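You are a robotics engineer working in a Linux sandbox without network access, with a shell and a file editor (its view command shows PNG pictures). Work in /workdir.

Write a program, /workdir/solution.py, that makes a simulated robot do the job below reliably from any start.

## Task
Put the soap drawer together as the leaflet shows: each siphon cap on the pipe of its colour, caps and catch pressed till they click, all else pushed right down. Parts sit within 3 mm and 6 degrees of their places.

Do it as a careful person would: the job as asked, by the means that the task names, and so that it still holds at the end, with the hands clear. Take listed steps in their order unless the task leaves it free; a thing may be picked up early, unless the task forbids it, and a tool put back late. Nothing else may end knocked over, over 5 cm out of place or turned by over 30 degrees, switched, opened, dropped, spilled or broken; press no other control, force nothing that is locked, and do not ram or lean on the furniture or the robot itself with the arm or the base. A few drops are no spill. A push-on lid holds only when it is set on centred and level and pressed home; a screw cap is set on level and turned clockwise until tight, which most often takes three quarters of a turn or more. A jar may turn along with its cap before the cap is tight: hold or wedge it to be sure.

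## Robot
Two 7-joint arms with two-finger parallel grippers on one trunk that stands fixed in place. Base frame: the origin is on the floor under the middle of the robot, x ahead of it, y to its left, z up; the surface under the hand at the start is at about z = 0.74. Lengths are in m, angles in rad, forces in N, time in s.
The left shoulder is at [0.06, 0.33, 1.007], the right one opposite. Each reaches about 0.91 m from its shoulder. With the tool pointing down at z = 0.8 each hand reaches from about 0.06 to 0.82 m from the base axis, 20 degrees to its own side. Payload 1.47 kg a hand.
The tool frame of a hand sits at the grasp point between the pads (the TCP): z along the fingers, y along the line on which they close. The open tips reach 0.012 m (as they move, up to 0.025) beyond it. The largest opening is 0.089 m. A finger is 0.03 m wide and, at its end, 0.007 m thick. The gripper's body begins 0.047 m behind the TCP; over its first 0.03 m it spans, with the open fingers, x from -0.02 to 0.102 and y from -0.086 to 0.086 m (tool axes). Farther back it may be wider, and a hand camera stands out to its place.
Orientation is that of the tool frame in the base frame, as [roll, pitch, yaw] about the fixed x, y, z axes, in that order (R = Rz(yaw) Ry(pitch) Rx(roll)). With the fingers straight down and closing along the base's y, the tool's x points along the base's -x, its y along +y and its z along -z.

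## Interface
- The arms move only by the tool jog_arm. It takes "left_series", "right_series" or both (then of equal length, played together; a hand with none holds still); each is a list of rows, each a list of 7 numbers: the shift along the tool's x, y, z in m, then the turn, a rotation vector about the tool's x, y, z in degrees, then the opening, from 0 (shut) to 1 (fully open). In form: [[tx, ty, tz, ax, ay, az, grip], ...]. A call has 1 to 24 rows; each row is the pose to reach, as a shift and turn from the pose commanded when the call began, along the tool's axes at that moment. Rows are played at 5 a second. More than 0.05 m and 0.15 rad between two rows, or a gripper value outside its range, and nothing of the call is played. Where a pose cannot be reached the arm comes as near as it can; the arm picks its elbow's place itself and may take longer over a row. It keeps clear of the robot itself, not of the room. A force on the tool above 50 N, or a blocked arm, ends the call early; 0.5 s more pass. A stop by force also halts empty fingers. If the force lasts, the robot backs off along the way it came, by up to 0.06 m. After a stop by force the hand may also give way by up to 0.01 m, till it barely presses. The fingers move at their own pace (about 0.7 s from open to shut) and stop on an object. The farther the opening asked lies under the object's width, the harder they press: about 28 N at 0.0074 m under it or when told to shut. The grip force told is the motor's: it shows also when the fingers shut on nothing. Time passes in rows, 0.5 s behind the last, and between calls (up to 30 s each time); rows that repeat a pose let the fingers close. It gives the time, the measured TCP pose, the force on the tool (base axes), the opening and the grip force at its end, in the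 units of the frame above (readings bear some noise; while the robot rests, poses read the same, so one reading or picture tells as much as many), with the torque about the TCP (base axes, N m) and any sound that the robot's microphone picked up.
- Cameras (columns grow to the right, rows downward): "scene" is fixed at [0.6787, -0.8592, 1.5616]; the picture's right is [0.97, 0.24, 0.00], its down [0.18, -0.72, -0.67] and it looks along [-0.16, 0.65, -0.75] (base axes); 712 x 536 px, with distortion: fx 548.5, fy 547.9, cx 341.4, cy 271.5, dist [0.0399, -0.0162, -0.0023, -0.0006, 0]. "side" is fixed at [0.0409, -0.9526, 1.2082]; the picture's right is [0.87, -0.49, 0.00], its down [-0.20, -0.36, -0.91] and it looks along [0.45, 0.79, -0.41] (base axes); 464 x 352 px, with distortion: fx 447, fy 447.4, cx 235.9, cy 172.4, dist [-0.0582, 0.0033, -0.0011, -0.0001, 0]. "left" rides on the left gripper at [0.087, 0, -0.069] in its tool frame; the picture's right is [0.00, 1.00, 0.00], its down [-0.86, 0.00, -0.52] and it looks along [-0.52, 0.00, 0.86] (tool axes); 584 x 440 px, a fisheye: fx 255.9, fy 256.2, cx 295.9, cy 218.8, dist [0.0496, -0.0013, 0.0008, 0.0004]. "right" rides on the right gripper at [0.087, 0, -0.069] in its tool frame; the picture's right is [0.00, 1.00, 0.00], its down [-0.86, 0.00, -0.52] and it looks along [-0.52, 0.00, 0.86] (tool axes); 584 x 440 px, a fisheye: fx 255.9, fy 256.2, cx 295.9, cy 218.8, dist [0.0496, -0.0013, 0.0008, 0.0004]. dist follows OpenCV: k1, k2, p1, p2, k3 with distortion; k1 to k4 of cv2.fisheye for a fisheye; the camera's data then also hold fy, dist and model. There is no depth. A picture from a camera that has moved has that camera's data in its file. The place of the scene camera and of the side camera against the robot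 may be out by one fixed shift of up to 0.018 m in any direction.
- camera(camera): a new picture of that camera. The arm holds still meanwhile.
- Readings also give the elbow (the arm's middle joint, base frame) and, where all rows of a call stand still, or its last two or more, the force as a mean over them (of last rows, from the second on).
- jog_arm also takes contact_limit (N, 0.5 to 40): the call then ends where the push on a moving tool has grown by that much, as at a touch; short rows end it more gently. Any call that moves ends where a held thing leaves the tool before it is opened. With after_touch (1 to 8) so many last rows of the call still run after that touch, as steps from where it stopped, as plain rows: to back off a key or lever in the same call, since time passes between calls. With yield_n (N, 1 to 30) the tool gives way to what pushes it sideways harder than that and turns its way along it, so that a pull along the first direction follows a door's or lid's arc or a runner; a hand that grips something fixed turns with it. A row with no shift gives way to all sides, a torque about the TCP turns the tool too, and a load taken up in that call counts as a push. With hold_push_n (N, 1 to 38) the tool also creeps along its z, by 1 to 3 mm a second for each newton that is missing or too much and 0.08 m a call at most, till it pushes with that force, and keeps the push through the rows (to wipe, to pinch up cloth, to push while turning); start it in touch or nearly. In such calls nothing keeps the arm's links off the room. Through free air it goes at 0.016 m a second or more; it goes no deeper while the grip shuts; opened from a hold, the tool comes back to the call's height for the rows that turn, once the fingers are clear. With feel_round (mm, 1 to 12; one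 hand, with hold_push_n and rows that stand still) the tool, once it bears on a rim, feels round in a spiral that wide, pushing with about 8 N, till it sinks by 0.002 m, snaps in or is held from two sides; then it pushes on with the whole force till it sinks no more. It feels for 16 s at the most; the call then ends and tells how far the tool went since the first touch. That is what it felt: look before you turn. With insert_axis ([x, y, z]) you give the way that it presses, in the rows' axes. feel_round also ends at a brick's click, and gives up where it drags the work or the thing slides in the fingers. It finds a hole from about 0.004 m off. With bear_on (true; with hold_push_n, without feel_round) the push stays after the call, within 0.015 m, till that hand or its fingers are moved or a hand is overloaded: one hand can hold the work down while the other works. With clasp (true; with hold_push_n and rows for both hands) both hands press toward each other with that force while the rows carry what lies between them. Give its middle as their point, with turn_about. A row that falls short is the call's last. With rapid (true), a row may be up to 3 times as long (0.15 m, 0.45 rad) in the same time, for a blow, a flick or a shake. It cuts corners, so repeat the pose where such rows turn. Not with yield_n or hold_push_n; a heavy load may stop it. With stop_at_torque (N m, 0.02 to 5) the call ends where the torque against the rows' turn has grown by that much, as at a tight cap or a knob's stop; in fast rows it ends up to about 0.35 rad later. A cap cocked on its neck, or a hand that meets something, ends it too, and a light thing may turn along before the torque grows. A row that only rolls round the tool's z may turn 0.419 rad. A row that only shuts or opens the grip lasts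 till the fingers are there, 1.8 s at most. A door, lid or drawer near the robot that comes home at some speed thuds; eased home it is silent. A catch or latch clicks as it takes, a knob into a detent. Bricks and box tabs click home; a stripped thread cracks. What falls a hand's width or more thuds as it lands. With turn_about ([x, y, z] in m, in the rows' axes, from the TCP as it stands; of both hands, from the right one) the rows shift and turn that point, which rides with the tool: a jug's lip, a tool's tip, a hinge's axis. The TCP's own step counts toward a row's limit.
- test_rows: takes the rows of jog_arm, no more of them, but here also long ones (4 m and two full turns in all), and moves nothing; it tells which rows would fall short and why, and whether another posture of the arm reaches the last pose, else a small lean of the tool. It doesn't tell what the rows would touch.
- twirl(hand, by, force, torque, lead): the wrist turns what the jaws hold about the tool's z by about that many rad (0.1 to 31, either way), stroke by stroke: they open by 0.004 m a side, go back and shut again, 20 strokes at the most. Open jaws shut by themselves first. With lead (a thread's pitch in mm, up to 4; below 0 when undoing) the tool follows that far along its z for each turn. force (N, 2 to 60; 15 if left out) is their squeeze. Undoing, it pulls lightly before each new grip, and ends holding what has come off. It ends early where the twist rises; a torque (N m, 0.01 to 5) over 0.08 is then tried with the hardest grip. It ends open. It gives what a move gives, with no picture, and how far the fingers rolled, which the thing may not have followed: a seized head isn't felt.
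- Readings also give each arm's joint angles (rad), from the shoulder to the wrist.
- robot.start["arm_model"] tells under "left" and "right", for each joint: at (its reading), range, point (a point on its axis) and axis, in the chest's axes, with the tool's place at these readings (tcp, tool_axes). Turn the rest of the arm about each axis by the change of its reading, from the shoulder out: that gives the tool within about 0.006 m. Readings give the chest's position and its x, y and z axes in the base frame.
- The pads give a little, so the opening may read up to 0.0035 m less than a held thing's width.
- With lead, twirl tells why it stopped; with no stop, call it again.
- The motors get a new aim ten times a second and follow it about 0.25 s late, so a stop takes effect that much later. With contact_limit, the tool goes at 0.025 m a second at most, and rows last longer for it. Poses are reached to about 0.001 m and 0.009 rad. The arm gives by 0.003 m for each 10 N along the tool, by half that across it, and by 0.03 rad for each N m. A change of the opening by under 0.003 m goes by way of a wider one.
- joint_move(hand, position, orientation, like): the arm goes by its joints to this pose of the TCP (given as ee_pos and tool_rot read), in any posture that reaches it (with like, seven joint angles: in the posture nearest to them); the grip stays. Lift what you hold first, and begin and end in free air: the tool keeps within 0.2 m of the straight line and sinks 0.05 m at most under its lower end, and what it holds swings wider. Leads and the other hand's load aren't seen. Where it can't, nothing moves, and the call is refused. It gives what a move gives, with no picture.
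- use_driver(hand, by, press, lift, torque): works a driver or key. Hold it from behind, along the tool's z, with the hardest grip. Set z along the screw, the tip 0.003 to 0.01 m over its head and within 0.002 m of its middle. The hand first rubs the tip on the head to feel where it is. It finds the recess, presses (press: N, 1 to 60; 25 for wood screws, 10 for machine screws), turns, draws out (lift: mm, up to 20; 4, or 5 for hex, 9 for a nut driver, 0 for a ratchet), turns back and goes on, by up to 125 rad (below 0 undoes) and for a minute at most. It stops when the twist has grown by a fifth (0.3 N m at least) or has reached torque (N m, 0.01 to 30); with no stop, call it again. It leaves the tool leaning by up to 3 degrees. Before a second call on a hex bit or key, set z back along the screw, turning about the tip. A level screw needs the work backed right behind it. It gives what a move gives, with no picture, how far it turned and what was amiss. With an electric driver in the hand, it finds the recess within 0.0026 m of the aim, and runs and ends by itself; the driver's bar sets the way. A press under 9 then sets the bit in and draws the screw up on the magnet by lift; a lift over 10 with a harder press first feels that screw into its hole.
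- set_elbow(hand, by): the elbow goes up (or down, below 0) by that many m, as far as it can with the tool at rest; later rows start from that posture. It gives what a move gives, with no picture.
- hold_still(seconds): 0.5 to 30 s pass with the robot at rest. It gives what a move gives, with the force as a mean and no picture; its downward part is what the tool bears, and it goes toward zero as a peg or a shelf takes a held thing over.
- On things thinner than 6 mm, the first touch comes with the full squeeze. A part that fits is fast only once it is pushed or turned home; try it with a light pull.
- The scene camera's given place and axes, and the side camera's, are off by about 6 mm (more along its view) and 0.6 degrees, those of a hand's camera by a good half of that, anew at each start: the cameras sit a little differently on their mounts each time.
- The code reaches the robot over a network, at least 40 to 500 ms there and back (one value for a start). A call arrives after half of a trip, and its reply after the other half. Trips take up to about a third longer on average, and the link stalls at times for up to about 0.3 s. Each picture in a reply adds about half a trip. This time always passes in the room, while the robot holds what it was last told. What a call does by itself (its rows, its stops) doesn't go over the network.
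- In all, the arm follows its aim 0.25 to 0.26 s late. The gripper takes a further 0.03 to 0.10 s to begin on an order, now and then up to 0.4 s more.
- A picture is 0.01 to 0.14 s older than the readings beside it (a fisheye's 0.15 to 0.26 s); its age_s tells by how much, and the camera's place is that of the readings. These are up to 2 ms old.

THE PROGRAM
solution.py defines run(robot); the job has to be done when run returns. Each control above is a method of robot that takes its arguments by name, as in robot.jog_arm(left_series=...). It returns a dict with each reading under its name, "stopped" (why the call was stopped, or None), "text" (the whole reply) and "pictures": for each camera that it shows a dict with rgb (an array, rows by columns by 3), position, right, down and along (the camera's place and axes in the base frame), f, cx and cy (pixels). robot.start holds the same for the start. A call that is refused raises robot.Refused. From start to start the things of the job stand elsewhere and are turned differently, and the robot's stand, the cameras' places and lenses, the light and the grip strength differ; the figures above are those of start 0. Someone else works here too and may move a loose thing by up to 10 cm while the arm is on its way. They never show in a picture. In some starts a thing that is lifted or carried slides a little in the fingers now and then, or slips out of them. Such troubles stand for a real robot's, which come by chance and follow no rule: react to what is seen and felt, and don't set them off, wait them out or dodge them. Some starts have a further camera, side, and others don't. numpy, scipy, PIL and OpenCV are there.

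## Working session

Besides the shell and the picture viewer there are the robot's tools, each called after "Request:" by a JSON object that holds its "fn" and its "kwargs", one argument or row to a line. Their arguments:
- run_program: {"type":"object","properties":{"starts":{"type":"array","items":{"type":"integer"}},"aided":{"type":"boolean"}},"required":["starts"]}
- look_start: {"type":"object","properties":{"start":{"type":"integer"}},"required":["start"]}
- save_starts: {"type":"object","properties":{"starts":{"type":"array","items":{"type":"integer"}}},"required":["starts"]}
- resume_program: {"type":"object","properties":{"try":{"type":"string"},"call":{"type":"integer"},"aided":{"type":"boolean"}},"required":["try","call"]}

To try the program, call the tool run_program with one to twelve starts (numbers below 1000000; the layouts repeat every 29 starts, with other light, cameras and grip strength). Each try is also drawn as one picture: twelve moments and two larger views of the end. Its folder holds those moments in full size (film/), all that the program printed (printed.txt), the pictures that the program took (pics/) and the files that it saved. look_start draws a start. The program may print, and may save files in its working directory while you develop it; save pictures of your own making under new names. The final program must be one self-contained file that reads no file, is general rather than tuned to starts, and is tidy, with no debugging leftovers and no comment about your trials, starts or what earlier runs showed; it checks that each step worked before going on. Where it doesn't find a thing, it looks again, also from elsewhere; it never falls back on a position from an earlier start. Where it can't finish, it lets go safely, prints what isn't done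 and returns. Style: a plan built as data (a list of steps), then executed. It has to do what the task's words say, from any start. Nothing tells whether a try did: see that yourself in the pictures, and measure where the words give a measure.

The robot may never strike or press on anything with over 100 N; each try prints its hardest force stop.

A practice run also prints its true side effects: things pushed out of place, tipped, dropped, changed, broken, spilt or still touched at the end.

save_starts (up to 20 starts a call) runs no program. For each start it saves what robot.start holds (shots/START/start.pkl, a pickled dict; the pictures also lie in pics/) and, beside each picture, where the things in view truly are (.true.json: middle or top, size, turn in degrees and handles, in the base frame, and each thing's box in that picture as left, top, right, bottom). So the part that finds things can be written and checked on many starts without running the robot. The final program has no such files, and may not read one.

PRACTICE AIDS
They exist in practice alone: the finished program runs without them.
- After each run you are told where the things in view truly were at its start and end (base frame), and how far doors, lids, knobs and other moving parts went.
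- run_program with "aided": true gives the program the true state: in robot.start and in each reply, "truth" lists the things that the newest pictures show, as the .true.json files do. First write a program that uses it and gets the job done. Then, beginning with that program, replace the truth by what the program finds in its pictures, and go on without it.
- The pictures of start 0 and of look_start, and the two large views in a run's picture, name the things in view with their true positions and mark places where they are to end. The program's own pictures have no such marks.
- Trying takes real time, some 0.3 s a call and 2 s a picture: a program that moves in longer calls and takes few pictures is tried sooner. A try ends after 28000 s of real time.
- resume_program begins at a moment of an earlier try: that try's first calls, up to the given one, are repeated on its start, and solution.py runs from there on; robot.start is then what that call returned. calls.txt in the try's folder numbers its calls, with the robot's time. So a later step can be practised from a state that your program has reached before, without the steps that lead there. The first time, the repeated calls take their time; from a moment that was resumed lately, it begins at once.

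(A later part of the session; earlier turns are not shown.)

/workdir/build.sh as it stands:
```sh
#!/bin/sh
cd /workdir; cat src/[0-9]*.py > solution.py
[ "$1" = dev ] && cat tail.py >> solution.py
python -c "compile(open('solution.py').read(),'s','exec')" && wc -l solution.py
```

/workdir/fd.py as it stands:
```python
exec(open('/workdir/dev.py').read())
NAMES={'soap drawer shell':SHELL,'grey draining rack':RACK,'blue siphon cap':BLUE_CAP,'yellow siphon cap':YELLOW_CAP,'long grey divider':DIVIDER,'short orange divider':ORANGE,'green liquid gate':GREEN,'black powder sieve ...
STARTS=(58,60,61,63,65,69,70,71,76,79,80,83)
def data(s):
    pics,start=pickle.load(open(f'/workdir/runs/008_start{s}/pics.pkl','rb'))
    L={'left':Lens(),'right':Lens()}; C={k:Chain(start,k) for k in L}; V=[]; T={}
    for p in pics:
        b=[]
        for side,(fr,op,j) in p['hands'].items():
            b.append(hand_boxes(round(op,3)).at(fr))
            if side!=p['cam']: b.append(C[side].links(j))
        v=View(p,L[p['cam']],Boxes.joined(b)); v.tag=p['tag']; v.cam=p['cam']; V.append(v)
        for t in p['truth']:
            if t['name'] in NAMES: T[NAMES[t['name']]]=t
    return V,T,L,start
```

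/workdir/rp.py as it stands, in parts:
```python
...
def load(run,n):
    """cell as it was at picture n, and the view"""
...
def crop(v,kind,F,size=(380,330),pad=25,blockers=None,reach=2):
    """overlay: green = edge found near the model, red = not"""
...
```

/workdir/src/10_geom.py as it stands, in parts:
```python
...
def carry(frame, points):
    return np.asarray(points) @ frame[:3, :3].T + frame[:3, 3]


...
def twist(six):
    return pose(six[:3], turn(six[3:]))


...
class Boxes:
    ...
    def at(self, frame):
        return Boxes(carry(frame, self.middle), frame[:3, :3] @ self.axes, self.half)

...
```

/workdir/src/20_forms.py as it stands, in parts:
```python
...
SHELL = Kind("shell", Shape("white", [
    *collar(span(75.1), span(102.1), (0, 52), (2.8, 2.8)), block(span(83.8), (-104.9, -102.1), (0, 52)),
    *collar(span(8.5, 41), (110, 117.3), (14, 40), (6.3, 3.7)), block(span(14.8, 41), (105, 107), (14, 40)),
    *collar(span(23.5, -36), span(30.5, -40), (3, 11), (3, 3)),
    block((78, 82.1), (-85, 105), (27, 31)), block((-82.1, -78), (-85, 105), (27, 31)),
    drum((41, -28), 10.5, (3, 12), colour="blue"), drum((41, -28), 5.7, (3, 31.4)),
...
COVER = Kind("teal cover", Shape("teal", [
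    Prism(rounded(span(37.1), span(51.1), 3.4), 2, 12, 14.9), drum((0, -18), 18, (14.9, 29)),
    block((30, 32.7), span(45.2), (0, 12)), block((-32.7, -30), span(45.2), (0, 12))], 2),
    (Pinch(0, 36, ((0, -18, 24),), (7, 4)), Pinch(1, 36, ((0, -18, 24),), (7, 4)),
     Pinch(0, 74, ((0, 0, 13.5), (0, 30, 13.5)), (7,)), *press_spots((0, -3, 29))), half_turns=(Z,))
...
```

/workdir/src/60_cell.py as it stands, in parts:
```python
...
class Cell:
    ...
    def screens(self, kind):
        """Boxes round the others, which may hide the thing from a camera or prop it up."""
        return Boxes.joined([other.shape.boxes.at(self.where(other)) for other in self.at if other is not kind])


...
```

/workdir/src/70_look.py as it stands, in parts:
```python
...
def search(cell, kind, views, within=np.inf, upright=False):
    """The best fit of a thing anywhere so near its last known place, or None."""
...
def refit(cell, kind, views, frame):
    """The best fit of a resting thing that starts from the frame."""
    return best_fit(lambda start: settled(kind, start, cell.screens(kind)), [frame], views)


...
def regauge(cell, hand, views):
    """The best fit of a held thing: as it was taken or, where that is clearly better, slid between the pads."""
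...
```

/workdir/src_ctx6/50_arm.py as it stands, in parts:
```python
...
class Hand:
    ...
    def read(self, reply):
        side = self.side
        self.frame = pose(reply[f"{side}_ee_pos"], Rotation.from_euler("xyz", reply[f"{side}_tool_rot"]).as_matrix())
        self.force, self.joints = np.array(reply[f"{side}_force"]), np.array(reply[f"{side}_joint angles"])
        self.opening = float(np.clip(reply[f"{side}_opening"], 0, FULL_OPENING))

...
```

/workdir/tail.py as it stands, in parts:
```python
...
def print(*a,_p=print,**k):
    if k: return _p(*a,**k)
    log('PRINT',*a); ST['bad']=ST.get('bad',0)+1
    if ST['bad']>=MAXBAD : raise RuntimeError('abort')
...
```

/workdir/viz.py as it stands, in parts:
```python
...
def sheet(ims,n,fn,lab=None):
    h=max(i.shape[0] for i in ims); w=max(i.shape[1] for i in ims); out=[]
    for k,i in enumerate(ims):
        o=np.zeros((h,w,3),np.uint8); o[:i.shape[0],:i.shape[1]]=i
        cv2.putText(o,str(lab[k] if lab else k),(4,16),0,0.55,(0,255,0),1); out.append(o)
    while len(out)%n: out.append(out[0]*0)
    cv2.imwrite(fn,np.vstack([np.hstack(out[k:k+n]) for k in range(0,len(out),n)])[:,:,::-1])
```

Request:
{"fn": "resume_program", "kwargs": {
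  "try": "014_start173",
  "call": 324
}}

```text
start 173: the program ran to its end; ended at 563 s after 11 calls; force stops 0; side effects: sd sieve is still touched; picture: runs/018_start173/film.png
truly, at the start (base frame, m): soap drawer shell middle [0.655, -0.004, 0.766], turned -90.0 degrees; long grey divider middle [0.745, 0.182, 0.755], turned 102.0 degrees; short orange divider middle [0.54, 0.27, 0.772], turned -90.0 degrees; green liquid gate middle [0.62, 0.27, 0.77], turned -90.0 degrees; purple gel cup middle [0.797, -0.189, 0.758], turned -97.0 degrees; black powder sieve middle [0.715, -0.165, 0.76], turned 75.0 degrees; teal softener cover middle [0.721, -0.398, 0.754], turned 83.0 degrees; white front panel middle [0.489, -0.291, 0.774], turned -88.0 degrees; blue siphon cap middle [0.484, 0.019, 0.756], turned -13.0 degrees; yellow siphon cap middle [0.595, -0.208, 0.756], turned -156.0 degrees; red release catch middle [0.603, 0.369, 0.754], turned -130.0 degrees; grey draining rack middle [0.625, 0.235, 0.752], turned -90.0 degrees
truly, at the end (base frame, m): soap drawer shell middle [0.551, 0.014, 0.766], turned -90.0 degrees; long grey divider middle [0.543, 0.009, 0.768], turned -90.0 degrees; short orange divider middle [0.543, -0.027, 0.768], turned 90.0 degrees; green liquid gate middle [0.589, 0.049, 0.766], turned -90.0 degrees; purple gel cup middle [0.797, -0.189, 0.758], turned -97.0 degrees; black powder sieve middle [0.633, -0.331, 0.996], turned 122.0 degrees; teal softener cover middle [0.721, -0.398, 0.754], turned 83.0 degrees; white front panel middle [0.489, -0.291, 0.774], turned -88.0 degrees; blue siphon cap middle [0.515, -0.027, 0.768], turned -45.0 degrees; yellow siphon cap middle [0.603, -0.027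, 0.768], turned -35.0 degrees; red release catch middle [0.603, 0.369, 0.754], turned -130.0 degrees; grey draining rack middle [0.625, 0.235, 0.752], turned -90.0 degrees
hold_still [ 2.85 -1.17 -2.06  1.1  -0.99  1.37 -0.66] [ 0.34 -0.37  1.1 ] [ 0.72 -0.16  0.83] None []
jog_arm [ 2.91 -0.9  -1.95  0.86 -0.83  1.76 -0.74] [ 0.31 -0.34  1.18] [ 0.68 -0.17  1.04] None []
jog_arm [ 1.85 -0.65 -1.48  1.78 -0.65  1.46 -0.83] [ 0.15 -0.48  1.24] [ 0.55 -0.33  1.02] None []
set_elbow [ 1.86 -0.26 -1.72  1.81 -0.27  1.3  -1.1 ] [ 0.13 -0.39  1.29] [ 0.55 -0.33  1.02] None []
joint_move [ 0.01 -0.22 -0.01  2.12  0.    1.24  1.95] [ 0.04 -0.33  1.3 ] [ 0.47 -0.33  1.02] None [ 0.   -0.22  0.    2.12  0.    1.24  1.95]
joint_move [ 0.01  0.33 -0.01  1.46  0.01  1.35  1.95] [ 0.2  -0.33  1.26] [ 0.63 -0.33  1.02] None [0.   0.33 0.   1.46 0.   1.35 1.95]
jog_arm [ 0.01  0.33 -0.01  1.4   0.01  1.41  1.94] [ 0.21 -0.33  1.27] [ 0.63 -0.33  1.04] None []
jog_arm [ 0.02  0.05 -0.01  1.83  0.    1.26  1.95] [ 0.12 -0.33  1.3 ] [ 0.55 -0.33  1.02] None []
set_elbow [ 0.02  0.05 -0.01  1.83  0.    1.26  1.95] [ 0.12 -0.33  1.3 ] [ 0.55 -0.33  1.02] None []
joint_move [ 0.07 -0.22 -0.06  2.12 -0.01  1.24 -2.12] [ 0.04 -0.33  1.31] [ 0.47 -0.33  1.02] None [ 0.   -0.22  0.    2.12  0.    1.24 -2.13]
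joint_move [ 0.01  0.33 -0.01  1.46  0.    1.35 -2.13] [ 0.21 -0.32  1.27] [ 0.63 -0.33  1.02] None [ 0.    0.33  0.    1.46  0.    1.35 -2.13]
```

```bash
cd /workdir && for d in runs/014_* runs/012_*; do echo "== $d"; awk '/DONE purple cup/{p=1;next} /DONE teal cover/{p=0} p' $d/log.txt | grep -E "insert|push|feel 5.0 False|=> seen|press|PRINT|feel_round|gauge" | cut -c1-150 | head -${N:-14}; done 2>&1 | head -120
```

```text
== runs/014_start147
 425   844   insert teal cover [r w36 o50 t12 c0.32]
 432   858    gauge r78,l79 0.49 [0.47, 0.49, 0.5, 0.5, 0.06, 0.31] 0.5 [-1.1 -0.5 -0.3] r[-0.4  0.2  0.5] err [ 1. -0.  1.]
 441   875    push 10.0  F [-3.9 -1.4 10. ] tool [673.5  64.5 824.1] z40.5
 442   877    push 1.0  F [ 1.2 -0.1  1.7] tool [672.6  63.9 824.2] z40.7
 452   898   => seen True off [ 0.3 -0.1  0.1] r[-0.1  0.8  0.2] [0.47 0.1  0.87]
== runs/014_start148
 512   959   insert teal cover [r w36 o50 t1 c0.16]
 521   978    gauge r88,l89 0.45 [0.4, 0.45, 0.45, 0.45, 0.08, 0.45] 0.46 [-1.2  1.2 -0.7] r[-0.1  0.  -0.1] err [1. 0. 1.]
 528   992    push 10.0  F [-1.6 -1.2  8.9] tool [620.7 -45.  821.7] z41.1
 529   994    push 15.0  F [-1.6 -1.6 14.3] tool [621.  -44.3 821.2] z40.6
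 530   996    push 1.0  F [0.6 0.1 1.1] tool [619.5 -45.9 821.5] z40.9
 549  1021   => seen True off [ 1.5 -0.4  1.7] r[ 1.3 -0.4  0.4] [1.63 1.72 1.43]
== runs/014_start150
 400   778   insert teal cover [r w36 o50 t0 c0.11]
 409   793    gauge r72,l73 0.49 [0.49, 0.49, 0.49, 0.49, 0.07, 0.46] 0.49 [-0.4  0.5 -0.8] r[-0.1 -0.   0. ] err [1. 1. 1.]
 416   805    push 10.0  F [-2.7 -1.5 10. ] tool [444.6 -41.9 821.3] z40.4
 417   807    push 1.0  F [ 0.9 -0.1  1. ] tool [444.2 -43.2 821.5] z40.6
 427   821   => seen True off [0.7 0.1 0.8] r[-0.5 -0.5  0.1] [0.57 0.83 0.72]
== runs/014_start152
 421   711   insert teal cover [r w36 o50 t0 c0.16]
 428   721    gauge r78,l79 0.33 [0.32, 0.33, 0.33, 0.37, 0.07, 0.22] 0.37 [-1.4 -0.9  0.7] r[-0.2  0.6 -0.5] err [ 1. -0. -1.]
 435   732    push 10.0  F [-2.6 -0.2  8.9] tool [ 500.5 -105.   821.1] z39.0
 436   733    push 1.0  F [-0.2  0.4 -0.2] tool [ 499.7 -105.6  821.2] z39.0
 446   746   => seen True off [ 0.5 -0.3 -0.7] r[0.3 0.4 0. ] [ 0.72 -0.73  0.49]
== runs/014_start156
 426   746   insert teal cover [r w36 o50 t0 c0.00]
 432   754    gauge r75,l76 0.49 [0.49, 0.49, 0.49, 0.49, 0.07, 0.24] 0.49 [-0.6 -0.5 -0.4] r[ 0.   0.4 -0. ] err [ 0. -1. -1.]
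 440   767    push 10.0  F [-1.6 -0.8  9.4] tool [662.1 -52.6 820.9] z39.8
 441   769    push 1.0  F [-0.4  0.   0.9] tool [661.2 -53.2 821.1] z40.0
 451   784   => seen True off [-0.4 -0.2 -0.9] r[-0.   0.3  0.3] [ 0.44 -0.9   0.46]
== runs/014_start157
 589   904   insert teal cover [r w36 o50 t0 c0.00]
 596   915    gauge r107,l108 0.42 [0.33, 0.42, 0.41, 0.45, 0.2, 0.19] 0.45 [-2.3  0.5  0.4] r[-0.2 -0.4 -1.6] err [-2. -0. -0.]
 603   924    feel 5.0 False left [-0.   1.1 12.8] F [-0.2  0.   1.5] z50.8
 604   929    push 10.0 {'feel_round': 3} F [1.5 0.  0.8] tool [ 533.8 -157.9  824.9] z42.6
 605   931    push 10.0  F [-2.5 -1.9 10.9] tool [ 534.6 -157.2  824.6] z42.3
 606   933    push 15.0  F [-3.  -1.8 13.8] tool [ 534.6 -157.   824.6] z42.4
 607   934    push 1.0  F [-0.3  0.   0.3] tool [ 533.9 -157.8  824.9] z42.6
 615   945   => seen True off [-0.2  1.3  4.2] r[5.7 0.3 0.6] [0.24 4.12 5.73]
 615   945   press teal cover
 623   958    feel 5.0 False left [ 0.4  0.9 10. ] F [ 0.1  0.2 -0.1]
 624   960    push 10.0  F [-3.4  0.5  9.7] tool [ 543.1 -153.6  837.6]
 625   962    push 15.0  F [-4.2 -1.3 14.4] tool [ 543.4 -153.4  837.5]
 626   963    push 1.0  F [-0.3  0.1  1.3] tool [ 542.4 -154.2  837.7]
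 633   972   => seen True off [0.7 4.  6.2] r[ 5.5 -1.3 -0.1] [2.65 6.09 5.69]
== runs/014_start160
 377   657   insert teal cover [r w36 o50 t0 c0.00]
 385   669    gauge r69,l70 0.48 [0.47, 0.48, 0.48, 0.47, 0.1, 0.1] 0.48 [-0.2 -1.   0.2] r[-1.2  0.3 -0.1] err [-2.  1. -0.]
 392   679    feel 5.0 False left [ 0.7 -0.3  2.6] F [-1.   0.   0.3] z40.5
 393   681    push 10.0  F [-3.  -2.2  9.9] tool [528.  -32.7 820.8] z39.6
 394   683    push 1.0  F [ 0.1 -0.5  1.4] tool [528.1 -32.8 821. ] z39.8
 404   697   => seen True off [-0.4  0.2  0.2] r[0.5 1.2 0.2] [0.17 0.18 1.33]
== runs/014_start162
 432   739   insert teal cover [r w36 o50 t0 c0.11]
 438   747    gauge r83,l84 0.52 [0.48, 0.52, 0.52, 0.52] 0.52 [-0.   1.6 -0.5] r[ 0.2 -0.3  0.6] err [ 1. -1.  0.]
 446   757    feel 5.0 False left [-0.3 -0.3  2.2] F [-0.6  0.3  1.4] z40.1
 447   759    push 10.0  F [-3.1 -1.  11.3] tool [619.9  67.5 821. ] z39.7
 448   761    push 1.0  F [1.  0.1 0.9] tool [618.8  66.8 821.5] z40.3
 458   777   => seen True off [0.5 0.1 0.1] r[0.  0.  0.2] [0.47 0.14 0.21]
== runs/014_start163
== runs/014_start166
 410   772   insert teal cover [r w36 o50 t12 c0.24]
 416   778    gauge r72,l73 0.53 [0.38, 0.41, 0.41, 0.53, 0.12, 0.23] 0.54 [-1.7  0.8  0.4] r[0.2 3.5 0.7] err [ 0. -1. -1.]
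 423   791    feel 5.0 False left [0.  0.4 1.2] F [-0.2 -0.9  1.2] z39.0
 424   793    push 10.0  F [-2.5 -1.  10.1] tool [706.2  13.4 823.5] z38.8
 425   795    push 1.0  F [0.6 0.3 1.7] tool [705.7  13.2 823.6] z38.9
 435   813   => seen True off [0.6 0.1 0.8] r[-0.1  0.4  0. ] [0.75 0.79 0.42]
== runs/014_start170
== runs/014_start173
 612   892   insert teal cover [r w36 o50 t0 c0.12]
 621   906    gauge r90,l91 0.41 [0.41, 0.42, 0.41, 0.43, 0.08, 0.22] 0.44 [-0.4 -0.1 -0.8] r[-0.5  0.7 -0.1] err [ 1. -1.  1.]
 630   918    feel 5.0 False left [-0.7  0.1 14.5] F [ 0.  -0.1  0.3] z52.6
 631   923    push 10.0 {'feel_round': 3} F [ 0.1 -0.3  0.4] tool [471.2 -29.4 828.7] z47.5
 636   926    gauge r92,l93 0.43 [0.28, 0.25, 0.26, 0.39, 0.06, 0.16] 0.43 [-1.8 -0.2  0.1] r[-0.2  6.   0.8] err [ 1. -1.  0.]
 636   926   insert teal cover [r w36 o50 t7 c0.12]
 642   933    gauge r94,l95 0.33 [0.28, 0.27, 0.29, 0.28, 0.11, 0.26] 0.33 [4.8 1.2 1.2] r[ 0.4 -1.2 -0.2] err [-3. -0. -1.]
 651   945    feel 5.0 False left [0.2 0.1 4.2] F [-0.2  0.2  0.6] z42.5
 652   947    push 10.0  F [-0.5 -1.3  8.8] tool [475.9 -26.3 824.9] z42.3
 653   949    push 15.0  F [-3.7 -3.3 13.3] tool [476.2 -26.  824.7] z42.1
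 654   950    push 1.0  F [-0.8  0.5  0. ] tool [474.8 -26.7 824.8] z42.2
 664   964   => seen True off [0.3 5.  5. ] r[6.3 0.3 0.3] [3.44 4.89 6.3 ]
 664   964   press teal cover
 672   977    feel 5.0 False left [-0.1 -0.2  8.2] F [-0.2  0.3  1.1]
== runs/012_start118
== runs/012_start119
== runs/012_start123
 509   830   insert teal cover [r w36 o50 t0 c0.15]
 517   842    gauge r80,l81 0.44 [0.35, 0.44, 0.44, 0.34, 0.43, 0.42] 0.44 [-2.7  0.8 -1.1] r[ 0.7  0.3 -0.3] err [2. 1. 1.]
 526   854    feel 5.0 False left [-0.4  0.1  2.7] F [ 0.4 -0.6  0.1] z41.4
 527   856    push 10.0 F [-2.2 -1.3  9.3] tool [ 501.  -101.2  821.3] z41.0
 528   858    push 15.0 F [-3.4 -2.6 16. ] tool [ 501.3 -100.8  821.1] z40.9
 529   860    push 1.0 F [0.4 1.  0.2] tool [ 500.2 -101.6  820.9] z40.6
 539   875   => seen True off [0.  0.1 0.6] r[-0.1  0.9  0.1] [0.3  0.56 0.93]
== runs/012_start127
== runs/012_start128
== runs/012_start134
 433   708   insert teal cover [r w36 o50 t0 c0.07]
 442   724    gauge r73,l74 0.42 [0.41, 0.42, 0.42, 0.4, 0.42, 0.42] 0.43 [ 0.9 -0.1  0.3] r[ 0.6 -0.2 -0.4] err [ 0. -0. -1.]
 451   735    feel 5.0 False left [-0.8  0.6  2.2] F [ 0.  -0.3  0.1] z39.7
 452   737    push 10.0 F [-3.5 -1.8  9.3] tool [497.8 -34.6 820.7] z39.2
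 453   739    push 1.0 F [ 0.5 -0.1  1.1] tool [496.6 -35.5 820.7] z39.2
 463   754   => seen True off [ 0.2 -1.2 -0.6] r[ 0.2 -0.1 -1. ] [ 1.24 -0.63  0.98]
== runs/012_start137
 449   785   insert teal cover [r w36 o50 t12 c0.27]
 456   795    gauge r78,l79 0.47 [0.47, 0.47, 0.46, 0.46, 0.46, 0.46] 0.48 [ 0.3 -0.1  0.4] r[-0.1 -0.1 -0.4] err [-0. -0.  0.]
 463   807    push 10.0 F [-1.1 -1.8  9.6] tool [706.7  12.4 823.6] z39.6
 464   808    push 1.0 F [0.2 1.1 1.8] tool [706.6  11.8 823.6] z39.7
 474   825   => seen True off [0.9 0.2 0.1] r[-0.  -0.6  0.3] [0.76 0.08 0.65]
== runs/012_start141
 476   821   insert teal cover [r w36 o50 t0 c0.16]
 484   834    gauge r84,l85 0.54 [0.54, 0.53, 0.51, 0.46, 0.44, 0.44] 0.54 [ 0.2  0.2 -1. ] r[-0.5  0.1 -0.1] err [0. 1. 1.]
 490   844    push 10.0 F [-2.3 -1.3  9.5] tool [679.3 -65.  821.1] z40.5
 491   846    push 1.0 F [-0.7  1.3  0.6] tool [679.2 -65.3 821.6] z41.0
 501   862   => seen True off [ 0.7 -0.5  0.5] r[-1.1  0.3 -0.1] [0.77 0.47 1.16]
```

```bash
cd /workdir && python3 - <<'E'
import glob,re,collections
D=collections.defaultdict(list); seat=dict(blue=12,yellow=12,long=4,orange=4,green=4,black=4,purple=4.5,teal=40,red=24,white=0.5)
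for f in sorted(glob.glob('runs/014_*/log.txt')+glob.glob('runs/012_*/log.txt')):
    cur=None; z=None; mode=None
    for l in open(f):
        m=re.search(r' (insert|press) (\w+)',l)
        if m: mode,cur=m.groups(); z=None
        m=re.search(r'push 1.0 .* ([\d.]+)\]( z(-?[\d.]+))?',l)
        if m: z='%.1f'%(float(m.group(3))-seat[cur]) if m.group(3) else 'P%.1f'%(float(m.group(1))-740)
        m=re.search(r'=> seen (\w+) .*\[ *([\d.]+) +(-?[\d.]+) +([\d.]+) *\]$',l)
        if m and cur: D[cur].append('%s:%s/%.1f,%.1f,%.0f%s'%(f[14:17],z,float(m.group(3)),float(m.group(2)),float(m.group(4)),'' if m.group(1)=='True' else '?'))
for k,v in D.items(): print(k,'(felt/seen above,aside,deg)',' '.join(v))
E
```

```text
blue (felt/seen above,aside,deg) 118:-0.6/-1.6,0.6,0 119:-0.3/-1.3,0.2,0 123:0.4/-1.0,0.3,0 127:-1.2/-0.4,0.4,1 128:-2.2/-1.4,0.5,1 134:-2.7/-1.4,0.4,1 137:-1.8/-0.4,0.5,0 141:0.3/-0.9,0.2,1 147:0.2/-1.3,0.2,1 148:-0.1/-1.2,0.3,0 150:-0.1/-1.1,0.1,0 152:-1.4/-0.8,0.4,0 156:-1.9/-2.5,0.4,0 157:-2.2/-1.5,0.1,0 160:-0.2/-1.4,0.2,1 162:-1.7/-1.2,0.4,2 163:0.2/-0.5,0.3,1 166:-4.2/-0.5,0.6,1 173:-2.2/-1.1,0.2,1
yellow (felt/seen above,aside,deg) 118:-0.2/-1.4,0.9,1 119:-0.1/-1.0,0.2,1 123:0.7/-0.4,0.8,0 127:-2.3/-0.7,0.6,0 128:-0.6/-0.8,0.3,0 134:-0.5/-1.2,0.4,0 137:P-738.1/-0.8,0.6,1 141:P-739.1/-1.0,0.1,1 147:0.5/-1.0,0.2,0 148:0.9/-0.6,0.3,1 150:-0.1/-1.2,0.5,1 152:-2.9/-1.1,0.4,1 156:-1.0/-1.6,0.3,1 157:-2.5/-1.8,0.9,1 160:-0.5/-1.5,0.3,1 162:-0.6/-0.8,0.4,1 163:0.2/-0.9,0.2,1 166:-1.5/-1.5,0.7,0 173:P-737.9/-1.1,0.6,2
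long (felt/seen above,aside,deg) 118:0.7/-1.4,1.1,1 119:1.1/-2.1,1.8,2 123:0.0/0.2,0.7,0 127:0.8/-0.7,1.1,0 128:0.3/-0.1,0.2,0 134:P-738.6/0.0,1.3,5 137:P-737.7/-0.7,1.4,1 141:0.3/0.1,0.6,0 147:0.6/-0.2,2.5,6 148:0.8/0.2,0.9,0 150:0.3/0.8,1.1,1 152:-0.7/-0.9,1.2,2 156:-1.5/-0.5,0.8,0 157:-0.1/1.1,1.0,1 160:-0.1/-0.8,0.9,1 162:-0.3/-0.1,0.7,0 166:-1.0/-0.5,0.5,1 173:0.4/0.4,1.2,0
orange (felt/seen above,aside,deg) 119:P-737.4/19.1,1.9,13 119:22.7/17.8,3.2,16 119:23.0/16.8,5.8,21 119:22.7/16.4,6.2,21 119:22.5/16.1,7.0,21 119:22.8/16.1,7.3,22 119:P-736.8/15.5,7.3,23 119:23.8/23.8,0.0,0? 119:0.3/0.4,0.6,1 123:1.3/0.1,2.5,1 127:-0.8/0.6,0.7,0 128:0.6/-0.4,1.9,2 134:-1.2/0.1,0.6,1 137:1.6/0.3,1.4,2 141:0.5/0.7,1.0,1 147:0.6/0.3,0.1,1 148:0.1/0.2,1.7,4 150:-0.2/0.4,0.7,0 152:-1.0/0.1,0.9,1 156:-1.4/-1.7,2.2,1 157:0.2/0.4,0.9,1 160:-0.1/0.3,0.6,0 162:-0.9/-0.1,0.6,0 166:-0.5/0.3,0.5,1 173:0.5/0.2,1.4,1
green (felt/seen above,aside,deg) 119:25.0/25.0,0.5,3 119:P95.6/23.4,0.1,4 119:P93.3/22.0,2.9,4 119:22.1/21.2,0.5,1 119:P93.6/21.5,0.3,3 119:P-736.9/20.9,1.2,3 119:21.2/21.2,1.0,1 119:P93.1/21.4,0.6,3 119:P92.1/21.1,0.9,3 119:20.9/21.1,1.1,1 119:P93.4/21.0,1.6,3 119:P92.9/21.2,1.1,3 119:20.9/20.7,0.8,1 119:P93.4/21.1,0.7,3 119:P92.5/21.1,1.0,3 123:P-738.2/2.1,1.9,0 123:P72.1/1.3,0.9,1 127:-1.1/0.3,0.9,1 134:-0.9/-0.2,5.1,0 134:-0.5/-1.3,0.1,1 137:1.0/0.5,0.3,0 141:-2.3/0.2,0.5,0 147:0.8/0.1,0.1,0 148:-0.4/0.1,1.1,1 150:-0.4/0.4,0.1,1 152:-0.5/0.2,0.4,0 156:P-738.9/-0.3,0.1,0 157:-0.4/0.4,1.0,1 160:-0.2/-0.6,0.5,1 162:-1.0/0.0,0.3,1 166:-1.2/-0.1,0.7,0 173:0.4/0.5,0.9,1
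black (felt/seen above,aside,deg) 123:0.9/2.9,1.3,1 123:P68.2/2.2,1.0,2 123:P68.4/2.5,0.1,1 123:0.9/0.1,0.6,1 127:1.0/0.5,1.4,1 134:-0.9/0.2,0.8,1 137:-0.1/2.0,2.2,6 137:P68.5/1.7,2.5,7 141:0.3/1.9,0.8,2 141:P68.4/-1.4,1.2,6 147:0.5/1.4,0.8,1 148:-0.4/-0.1,1.3,2 150:0.3/0.8,0.6,1 152:-0.8/1.4,1.3,1 156:P-739.1/1.1,0.4,2 157:0.1/1.7,1.8,1 160:0.6/-0.4,1.8,1 162:-0.5/0.2,0.8,0 166:P-738.8/0.1,0.7,1 173:0.2/4.4,2.6,2 173:P68.2/7.5,0.5,1 173:P68.2/2.4,1.4,2 173:5.6/3.9,1.0,2 173:P68.6/2.3,1.4,3 173:P68.5/0.6,1.7,3
purple (felt/seen above,aside,deg) 123:0.1/0.8,0.5,2 134:-1.1/-1.3,1.0,3 137:-0.3/-0.2,0.7,1 141:1.0/0.5,0.3,3 147:0.5/0.1,0.7,2 148:P-738.5/0.4,0.7,2 150:1.7/-0.1,0.1,2 152:-1.2/0.7,0.1,3 156:-0.9/-0.8,0.6,2 157:-0.7/-0.7,2.0,3 160:-0.1/0.0,0.6,2 162:-0.7/-0.8,0.5,2 166:-1.4/-1.0,0.9,1 173:0.2/0.6,0.3,1
teal (felt/seen above,aside,deg) 123:0.6/0.6,0.3,1 134:-0.8/-0.6,1.2,1 137:-0.3/0.1,0.8,1 141:1.0/0.5,0.8,1 147:0.7/0.1,0.5,1 148:0.9/1.7,1.6,1 150:0.6/0.8,0.6,1 152:-1.0/-0.7,0.7,0 156:0.0/-0.9,0.4,0 157:2.6/4.1,0.2,6 157:P97.7/6.1,2.6,6 157:P97.9/5.9,2.7,6 157:2.6/3.8,0.5,5 157:P-739.4/4.3,0.4,7 157:P99.2/4.9,0.7,8 157:3.0/5.9,3.3,5 157:P97.9/6.4,3.2,5 157:P98.2/6.3,3.2,5 157:-0.8/0.1,8.0,1 157:3.4/6.6,1.5,5 157:P98.1/5.5,2.6,5 157:P98.2/5.1,2.4,5 157:4.1/6.6,1.1,5 157:P98.2/5.1,2.7,5 157:P98.1/5.0,2.1,5 160:P-738.6/0.2,0.2,1 162:0.3/0.1,0.5,0 166:-1.1/0.8,0.8,0 173:2.2/4.9,3.4,6 173:P98.9/5.0,2.7,6 173:P98.3/5.4,2.4,6 173:P-739.2/5.6,1.0,7 173:P98.7/4.6,1.8,6 173:P98.3/7.0,2.0,5 173:3.8/5.7,1.7,6 173:P96.8/-0.1,0.5,1
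red (felt/seen above,aside,deg) 123:3.1/2.1,0.5,2 134:-0.1/-0.4,0.7,4 137:0.9/0.7,0.6,4 141:-1.1/1.6,0.6,2 147:P-739.3/0.6,0.7,3 148:2.2/1.4,0.3,3 150:0.9/1.2,0.8,2 152:0.8/1.8,0.8,1 156:0.7/0.6,0.3,3 160:-1.0/1.3,0.6,2 162:0.5/1.0,0.3,4 173:4.3/1.4,0.8,3
white (felt/seen above,aside,deg) 137:P-738.5/-0.4,0.7,0 147:0.9/-0.5,4.0,0 147:None/-0.5,4.3,0 147:1.2/-0.5,4.3,0 147:1.0/-0.6,2.4,1 148:1.4/0.8,1.4,1 150:2.0/0.9,1.1,1 152:0.2/-0.5,2.4,0 156:0.5/-0.3,0.5,0 160:1.4/-0.1,0.3,0 162:0.7/-0.4,2.8,0 173:1.0/-0.5,2.0,0
```

```bash
cd /workdir && awk '/DONE purple cup/{p=1;next} /DONE teal cover/{p=0} p' runs/014_start157/log.txt | grep -v -E "refit|inspect|push 1.0|push 15|locate" | cut -c1-150 | tail -n +8 | head -90
```

```text
 603   924    feel 5.0 False left [-0.   1.1 12.8] F [-0.2  0.   1.5] z50.8
 604   929    ~ jog_arm stopped in row 2 (right hand): it sank and bears again, or is held from two sides; the commanded pose is now the measure {'the
 604   929    push 10.0 {'feel_round': 3} F [1.5 0.  0.8] tool [ 533.8 -157.9  824.9] z42.6
 605   931    push 10.0  F [-2.5 -1.9 10.9] tool [ 534.6 -157.2  824.6] z42.3
 608   935    opening 50.0 -> 50.2 F [-0.7 -0.4  1.4]
 609   938   clicked False
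 615   945   => seen True off [-0.2  1.3  4.2] r[5.7 0.3 0.6] [0.24 4.12 5.73]
 615   945   press teal cover
 623   958    feel 5.0 False left [ 0.4  0.9 10. ] F [ 0.1  0.2 -0.1]
 624   960    push 10.0  F [-3.4  0.5  9.7] tool [ 543.1 -153.6  837.6]
 633   972   => seen True off [0.7 4.  6.2] r[ 5.5 -1.3 -0.1] [2.65 6.09 5.69]
 633   972   press teal cover
 638   981    feel 5.0 False left [-0.3  1.3 10.1] F [ 1.  -0.1 -0.6]
 639   983    push 10.0  F [-1.   0.2  8. ] tool [ 546.2 -152.6  837.8]
 648   995   => seen True off [0.7 4.1 6. ] r[ 5.4 -1.2 -0.4] [2.74 5.92 5.5 ]
 648   995   seize teal cover [r w36 o52 t5 c0.02]
 653  1004    feel 5.0 True left [-1.2  1.1  0.2] F [ 1.1 -0.2 -0.1]
 656  1007    opening 0.0 -> 36.0 F [ 0.4 -0.6  0.7]
 657  1009   insert teal cover [r w36 o50 t0 c0.00]
 663  1014    gauge r116,l117 0.51 [0.51, 0.51, 0.51, 0.51, 0.16, 0.2] 0.51 [-0.2  0.2  1.8] r[-0.1  0.1 -0.1] err [-2. -1.  0.]
 665  1019    feel 5.0 True left [ 0.4  0.4 -1.2] F [ 0.   0.  -0.9] z53.9
 672  1025    feel 5.0 False left [ 1.1  1.2 13. ] F [-0.8  0.7 -0.1] z51.0
 673  1030    ~ jog_arm stopped in row 2 (right hand): it sank and bears again, or is held from two sides; the commanded pose is now the measure {'the
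 673  1030    push 10.0 {'feel_round': 3} F [-0.7  0.7  1.2] tool [ 533.9 -156.9  826.1] z42.5
 674  1032    push 10.0  F [-2.2 -1.9  7.3] tool [ 534.7 -156.3  825.9] z42.4
 677  1036    opening 50.0 -> 50.2 F [-0.1 -0.2  0.2]
 678  1038   clicked False
 684  1046   => seen True off [-0.6  1.1  3.8] r[5.2 0.6 0.1] [0.5  3.77 5.25]
 684  1046   press teal cover
 692  1059    feel 5.0 False left [ 1.  -0.5 10.1] F [-0.3  0.4  1.2]
 693  1061    push 10.0  F [-2.  -1.9  9.4] tool [ 546.7 -153.4  837.6]
 702  1072   => seen True off [0.1 2.1 4.4] r[ 6.7  0.6 -0.6] [0.41 4.26 6.78]
 702  1072   press teal cover
 707  1082    feel 5.0 False left [-0.4  0.6  8.9] F [-0.9  0.2  1.3]
 708  1083    push 10.0  F [-1.  -0.3  9.9] tool [ 546.8 -152.8  838.9]
 717  1095   => seen True off [0.7 1.9 5. ] r[ 7.7 -0.1 -0.5] [0.69 4.91 7.71]
 717  1095   seize teal cover [r w36 o52 t8 c0.04]
 723  1106    feel 5.0 True left [0.7 0.4 0.2] F [-0.1  0.1  0.4]
 725  1108    opening 0.0 -> 36.1 F [ 0.1  0.5 -0.2]
 726  1109   insert teal cover [r w36 o50 t0 c0.00]
 732  1114    gauge r125,l126 0.47 [0.47, 0.47, 0.47, 0.47, 0.12, 0.17] 0.47 [ 0.2 -0.2  0.1] r[-0.3 -0.8  0. ] err [-2. -1. -1.]
 734  1119    feel 5.0 True left [ 0.6  0.4 -0.3] F [-0.1  0.3 -0.1] z54.7
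 739  1124    feel 5.0 False left [ 0.9  0.1 12.9] F [0.2 0.  1.2] z50.9
 740  1129    ~ jog_arm stopped in row 2 (right hand): it sank and bears again, or is held from two sides; the commanded pose is now the measure {'the
 740  1129    push 10.0 {'feel_round': 3} F [0.3 0.  1. ] tool [ 537.6 -157.6  824.8] z43.0
 741  1130    push 10.0  F [-1.6 -1.4  9.9] tool [ 538.5 -157.3  824.5] z42.7
 744  1135    opening 50.0 -> 49.8 F [-0.4 -0.6  0.2]
 745  1137   clicked False
 751  1145   => seen True off [0.5 4.5 5.9] r[5.  0.1 0.8] [3.32 5.88 5.05]
 751  1145   press teal cover
 757  1156    feel 5.0 False left [-0.  -0.4 10.4] F [-0.1 -0.4  0.7]
 758  1158    push 10.0  F [-3.  -0.3  9.5] tool [ 552.1 -153.8  837.9]
 767  1170   => seen True off [0.5 4.3 6.5] r[ 4.6 -1.  -0.3] [3.18 6.42 4.76]
 767  1170   press teal cover
 771  1179    feel 5.0 False left [ 0.1  0.6 10. ] F [ 0.2 -0.5  0.4]
 772  1180    push 10.0  F [-1.7 -1.5  9. ] tool [ 553.1 -152.8  838. ]
 781  1192   => seen True off [0.2 4.5 6.3] r[ 5.1 -1.5 -0.2] [3.18 6.27 5.29]
 781  1192   seize teal cover [r w36 o52 t5 c0.02]
 787  1203    feel 5.0 True left [0.5 1.1 0.5] F [ 0.1 -0.6 -0.2]
 789  1205    opening 0.0 -> 36.0 F [-0.4  0.3  0.3]
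 790  1206   insert teal cover [r w36 o50 t0 c0.00]
 796  1212    gauge r134,l135 0.50 [0.41, 0.45, 0.45, 0.5, 0.14, 0.18] 0.5 [-1.2 -0.1  0.7] r[0.1 2.1 0.2] err [-2. -1. -0.]
 798  1217    feel 5.0 True left [ 1.1 -0.6  0.3] F [ 1.4 -0.2 -0.2] z55.3
 804  1222    feel 5.0 False left [ 0.4  1.  13.2] F [-1.   0.4  0.5] z51.4
 805  1227    ~ jog_arm stopped in row 2 (right hand): it sank and bears again, or is held from two sides; the commanded pose is now the measure {'the
 805  1227    push 10.0 {'feel_round': 3} F [-0.3 -0.8  0.6] tool [ 539.5 -150.5  820.7] z39.3
 806  1229    push 10.0  F [-3.1 -2.1  9. ] tool [ 540.5 -149.5  820.4] z39.1
 808  1232    opening 50.0 -> 50.0 F [ 0.9 -0.5 -0.4]
 809  1234   clicked False
 815  1241   => seen True off [-6.8  3.8  0.1] r[-1.2 -0.2  0.2] [7.95 0.07 1.17]
 815  1241   seize teal cover [r w36 o52 t1 c0.00]
 824  1256    feel 5.0 True left [-0.5  0.1  0.2] F [-0.9  0.4  0.6]
 825  1257    opening 0.0 -> 36.0 F [-0.7 -0.5 -0.3]
 826  1259   insert teal cover [r w36 o50 t0 c0.00]
 832  1264    gauge r139,l140 0.47 [0.47, 0.46, 0.46, 0.47, 0.14, 0.19] 0.47 [-0.6 -0.6 -0.2] r[ 0.2 -0.2 -0. ] err [-2.  0.  0.]
 834  1269    feel 5.0 True left [0.2 0.5 0.8] F [ 0.2  1.5 -0.6] z55.9
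 840  1275    feel 5.0 False left [-0.4  0.6  5.2] F [ 0.7 -0.8  0.8] z43.2
 841  1277    push 10.0  F [-0.8 -1.6  9.7] tool [ 539.9 -154.6  824.2] z43.0
 844  1281    opening 50.0 -> 50.1 F [ 0.7  0.  -0.1]
 845  1283   clicked False
 851  1291   => seen True off [0.2 2.4 6.7] r[ 3.7 -3.2  1.3] [1.54 6.64 5.05]
 851  1291   press teal cover
 858  1303    feel 5.0 False left [-0.1  1.6 10.2] F [-0.9 -0.2  1.4]
 859  1305    push 10.0  F [-3.2 -1.2 10.9] tool [ 552.  -148.1  837.7]
 868  1317   => seen True off [-0.3  3.8  5.5] r[ 5.  -0.9  0.4] [2.61 5.49 5.11]
 868  1317   press teal cover
 873  1325    feel 5.0 False left [-0.2  1.1 10.4] F [ 0.7 -1.  -0.6]
 874  1327    push 10.0  F [-3.2  0.1  8.9] tool [ 552.9 -150.5  838. ]
 883  1339   => seen True off [0.1 3.7 5.1] r[ 5.1 -0.6 -0.1] [2.41 5.06 5.11]
 883  1339   seize teal cover [r w36 o52 t5 c0.02]
```

```bash
cd /workdir && cat rp.py; grep -E "r107,l108|r116,l117|r125,l126" runs/014_start157/log.txt | cut -c1-170;  grep -E "r90,l91|r94,l95" runs/014_start173/log.txt | cut -c1-170; grep -E "r69,l70" runs/014_start160/log.txt | cut -c1-170; tail -32 runs/014_start157/log.txt | grep -v refit | cut -c1-140 | head -5
```

```text
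exec(open('/workdir/fd.py').read())
import sys
BY={k.name:k for k in NAMES.values()}
def load(run,n):
    """cell as it was at picture n, and the view"""
    d=glob.glob(f'/workdir/runs/{run}')[0]
    class R: start=pickle.load(open(d+'/start.pkl','rb'))
    p,side,st,truth=pickle.load(open(d+'/p%03d.pkl'%n,'rb'))
    c=Cell(R); c.at={BY[k]:F for k,F in st['at'].items()}; c.fitted=[BY[k] for k in st['fitted']]; c.truth={NAMES[t['name']]:t for t in truth or [] if t['name'] in NAMES}
    for h in c.hands:
        s=st['hands'][h.side]; h.frame,h.opening,h.joints,h.camera=s['frame'],s['opening'],s['joints'],s['camera']; h.asked=h.opening
        h.lens.twist,h.lens.weight,h.lens.cast=s['lens']
        if s['load']: h.load=Load(BY[s['load'][0]],Grasp(s['load'][1],s['load'][2]))
    if st['ground']:
        g=Ground.__new__(Ground); g.grid=plane_grid(WORK_AREA,TABLE,0.005); g.inland=st['ground'][0]; g.back_row=Boxes(**st['ground'][1]); c.ground=g
    h=c.hands[side=='right']; R.camera=lambda camera:{'pictures':{camera:p}}
    v=picture(c,h); v.tag=side[0]+str(n); v.raw=p; return c,v
def crop(v,kind,F,size=(380,330),pad=25,blockers=None,reach=2):
    """overlay: green = edge found near the model, red = not"""
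    pts=v.pixels(carry(F,kind.shape.corners)); lo=np.maximum(pts.min(0)-pad,0).astype(int); hi=np.minimum(pts.max(0)+pad,v.rgb.shape[1::-1]).astype(int)
    if (hi-lo).min()<4: return np.zeros((10,10,3),np.uint8)
    sc=min(size[0]/(hi-lo)[0],size[1]/(hi-lo)[1]); M=np.array([[sc,0,-lo[0]*sc],[0,sc,-lo[1]*sc]],float)
    im=cv2.warpAffine((v.rgb*255).astype(np.uint8),M,tuple(((hi-lo)*sc).astype(int).tolist()),flags=cv2.INTER_CUBIC)
    e=find_edges(v,kind.shape,F,blockers or Boxes.joined([]),reach)
    if e:
        good=ramp(e.trust,0.07,0.3)*np.exp(-(misfit(e,F)[0]/0.9)**2)
        for u,g,o in zip((v.pixels(carry(F,e.points))-lo)*sc,good,e.outline): cv2.circle(im,(int(u[0]*16),int(u[1]*16)),20 if o else 12,(0,255,0) if g>0.4 else (255,0,0),-1,cv2.LINE_AA,4)
    return im
def strip(run,ns,kind,fn='v/a.png',n=4,**k):
    ims=[]
    for i in ns:
        c,v=load(run,i); ims.append(crop(v,kind,c.where(kind),blockers=c.screens(kind),**k))
    sheet(ims,n,fn,list(ns))
 596   915    refit shell r107,l108 0.49  d [2.5 0.4 0.4] 0.0deg err [ 1.  2. -0.]
 596   915    gauge r107,l108 0.42 [0.33, 0.42, 0.41, 0.45, 0.2, 0.19] 0.45 [-2.3  0.5  0.4] r[-0.2 -0.4 -1.6] err [-2. -0. -0.]
 663  1014    refit shell r116,l117 0.51  d [ 2.   2.1 -0.2] 0.1deg err [ 2.  2. -0.]
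 663  1014    gauge r116,l117 0.51 [0.51, 0.51, 0.51, 0.51, 0.16, 0.2] 0.51 [-0.2  0.2  1.8] r[-0.1  0.1 -0.1] err [-2. -1.  0.]
 732  1114    refit shell r125,l126 0.50  d [ 2.7  1.8 -0.1] 0.2deg err [2. 2. 0.]
 732  1114    gauge r125,l126 0.47 [0.47, 0.47, 0.47, 0.47, 0.12, 0.17] 0.47 [ 0.2 -0.2  0.1] r[-0.3 -0.8  0. ] err [-2. -1. -1.]
 621   906    refit shell r90,l91 0.58  d [ 2.2  0.5 -0.5] 0.2deg err [1. 1. 0.]
 621   906    gauge r90,l91 0.41 [0.41, 0.42, 0.41, 0.43, 0.08, 0.22] 0.44 [-0.4 -0.1 -0.8] r[-0.5  0.7 -0.1] err [ 1. -1.  1.]
 642   933    refit shell r94,l95 0.61  d [-0.2  0.2 -0.2] 0.1deg err [1. 0. 0.]
 642   933    gauge r94,l95 0.33 [0.28, 0.27, 0.29, 0.28, 0.11, 0.26] 0.33 [4.8 1.2 1.2] r[ 0.4 -1.2 -0.2] err [-3. -0. -1.]
 385   669    refit shell r69,l70 0.45  d [0.3 1.9 0. ] 0.2deg err [ 0.  1. -0.]
 385   669    gauge r69,l70 0.48 [0.47, 0.48, 0.48, 0.47, 0.1, 0.1] 0.48 [-0.2 -1.   0.2] r[-1.2  0.3 -0.1] err [-2.  1. -0.]
 930  1408   => seen True off [-0.6  3.9  5.2] r[ 5.  -0.7  0.3] [2.7  5.14 5.02]
 930  1408   press teal cover
 934  1416    feel 5.0 False left [-0.   0.4 10.2] F [-0.4 -0.2  0.5]
 935  1418    push 10.0  F [-0.4 -1.   8.2] tool [ 555.5 -148.6  837.9]
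 936  1420    push 15.0  F [-3.  -1.3 14.3] tool [ 556.  -147.5  837.7]
```

```bash
cd /workdir && ./build.sh >/dev/null; cat > q1.py <<'E'
exec(open('/workdir/rp.py').read())
run='014_start157'; c,v2=load(run,117); _,v1=load(run,116); v1.lens=c.hands[1].lens
print([ (np.round(h.lens.twist[:3]*1000,1),np.round(np.degrees(h.lens.twist[3:]),2)) for h in c.hands])
ims=[]
for V in ([v1],[v2],[v1,v2]):
    f=refit(c,SHELL,V,c.at[SHELL]); print('%.2f'%f.score,np.round((f.frame-c.at[SHELL])[:3,3]*1000,1),np.round(1000*(carry(f.frame,SHELL.shape.middle)-c.truth[SHELL]['centre']),1))
print(c.truth[SHELL],c.truth[COVER],SHELL.shape.middle)
for v in (v1,v2): ims.append(crop(v,SHELL,f.frame,size=(700,520),blockers=c.screens(SHELL)))
g=regauge(c,c.hands[1],[v1,v2])
for v in (v1,v2): ims.append(crop(v,COVER,g.frame,size=(700,420),blockers=c.screens(COVER)))
sheet(ims,2,'v/a.png',[116,117,116,117])
E
python q1.py
```

```text
[(array([ 2.2,  0.7, -2.9]), array([ 0.25, -0.18,  0.14])), (array([ 1.4,  3.2, -9.8]), array([ 0.04, -0.18, -0.32]))]
0.60 [-0.2 -0.8 -0.1] [-0.4 -1.3  0.1]
0.58 [ 2.   2.1 -0.2] [1.8 1.6 0. ]
0.51 [ 2.   2.1 -0.2] [ 1.8  1.6 -0. ]
{'name': 'soap drawer shell', 'centre': [0.6, -0.102, 0.766], 'size': [0.168, 0.226, 0.052], 'yaw': -78.0, 'tilt': 0, 'foot_top_z': [0.74, 0.792]} {'name': 'teal softener cover', 'centre': [0.553, -0.153, 0.818], 'size': [0.074, 0.102, 0.029], 'yaw': -78.0, 'tilt': 1, 'foot_top_z': [0.803, 0.834]} [0.    0.008 0.026]
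```

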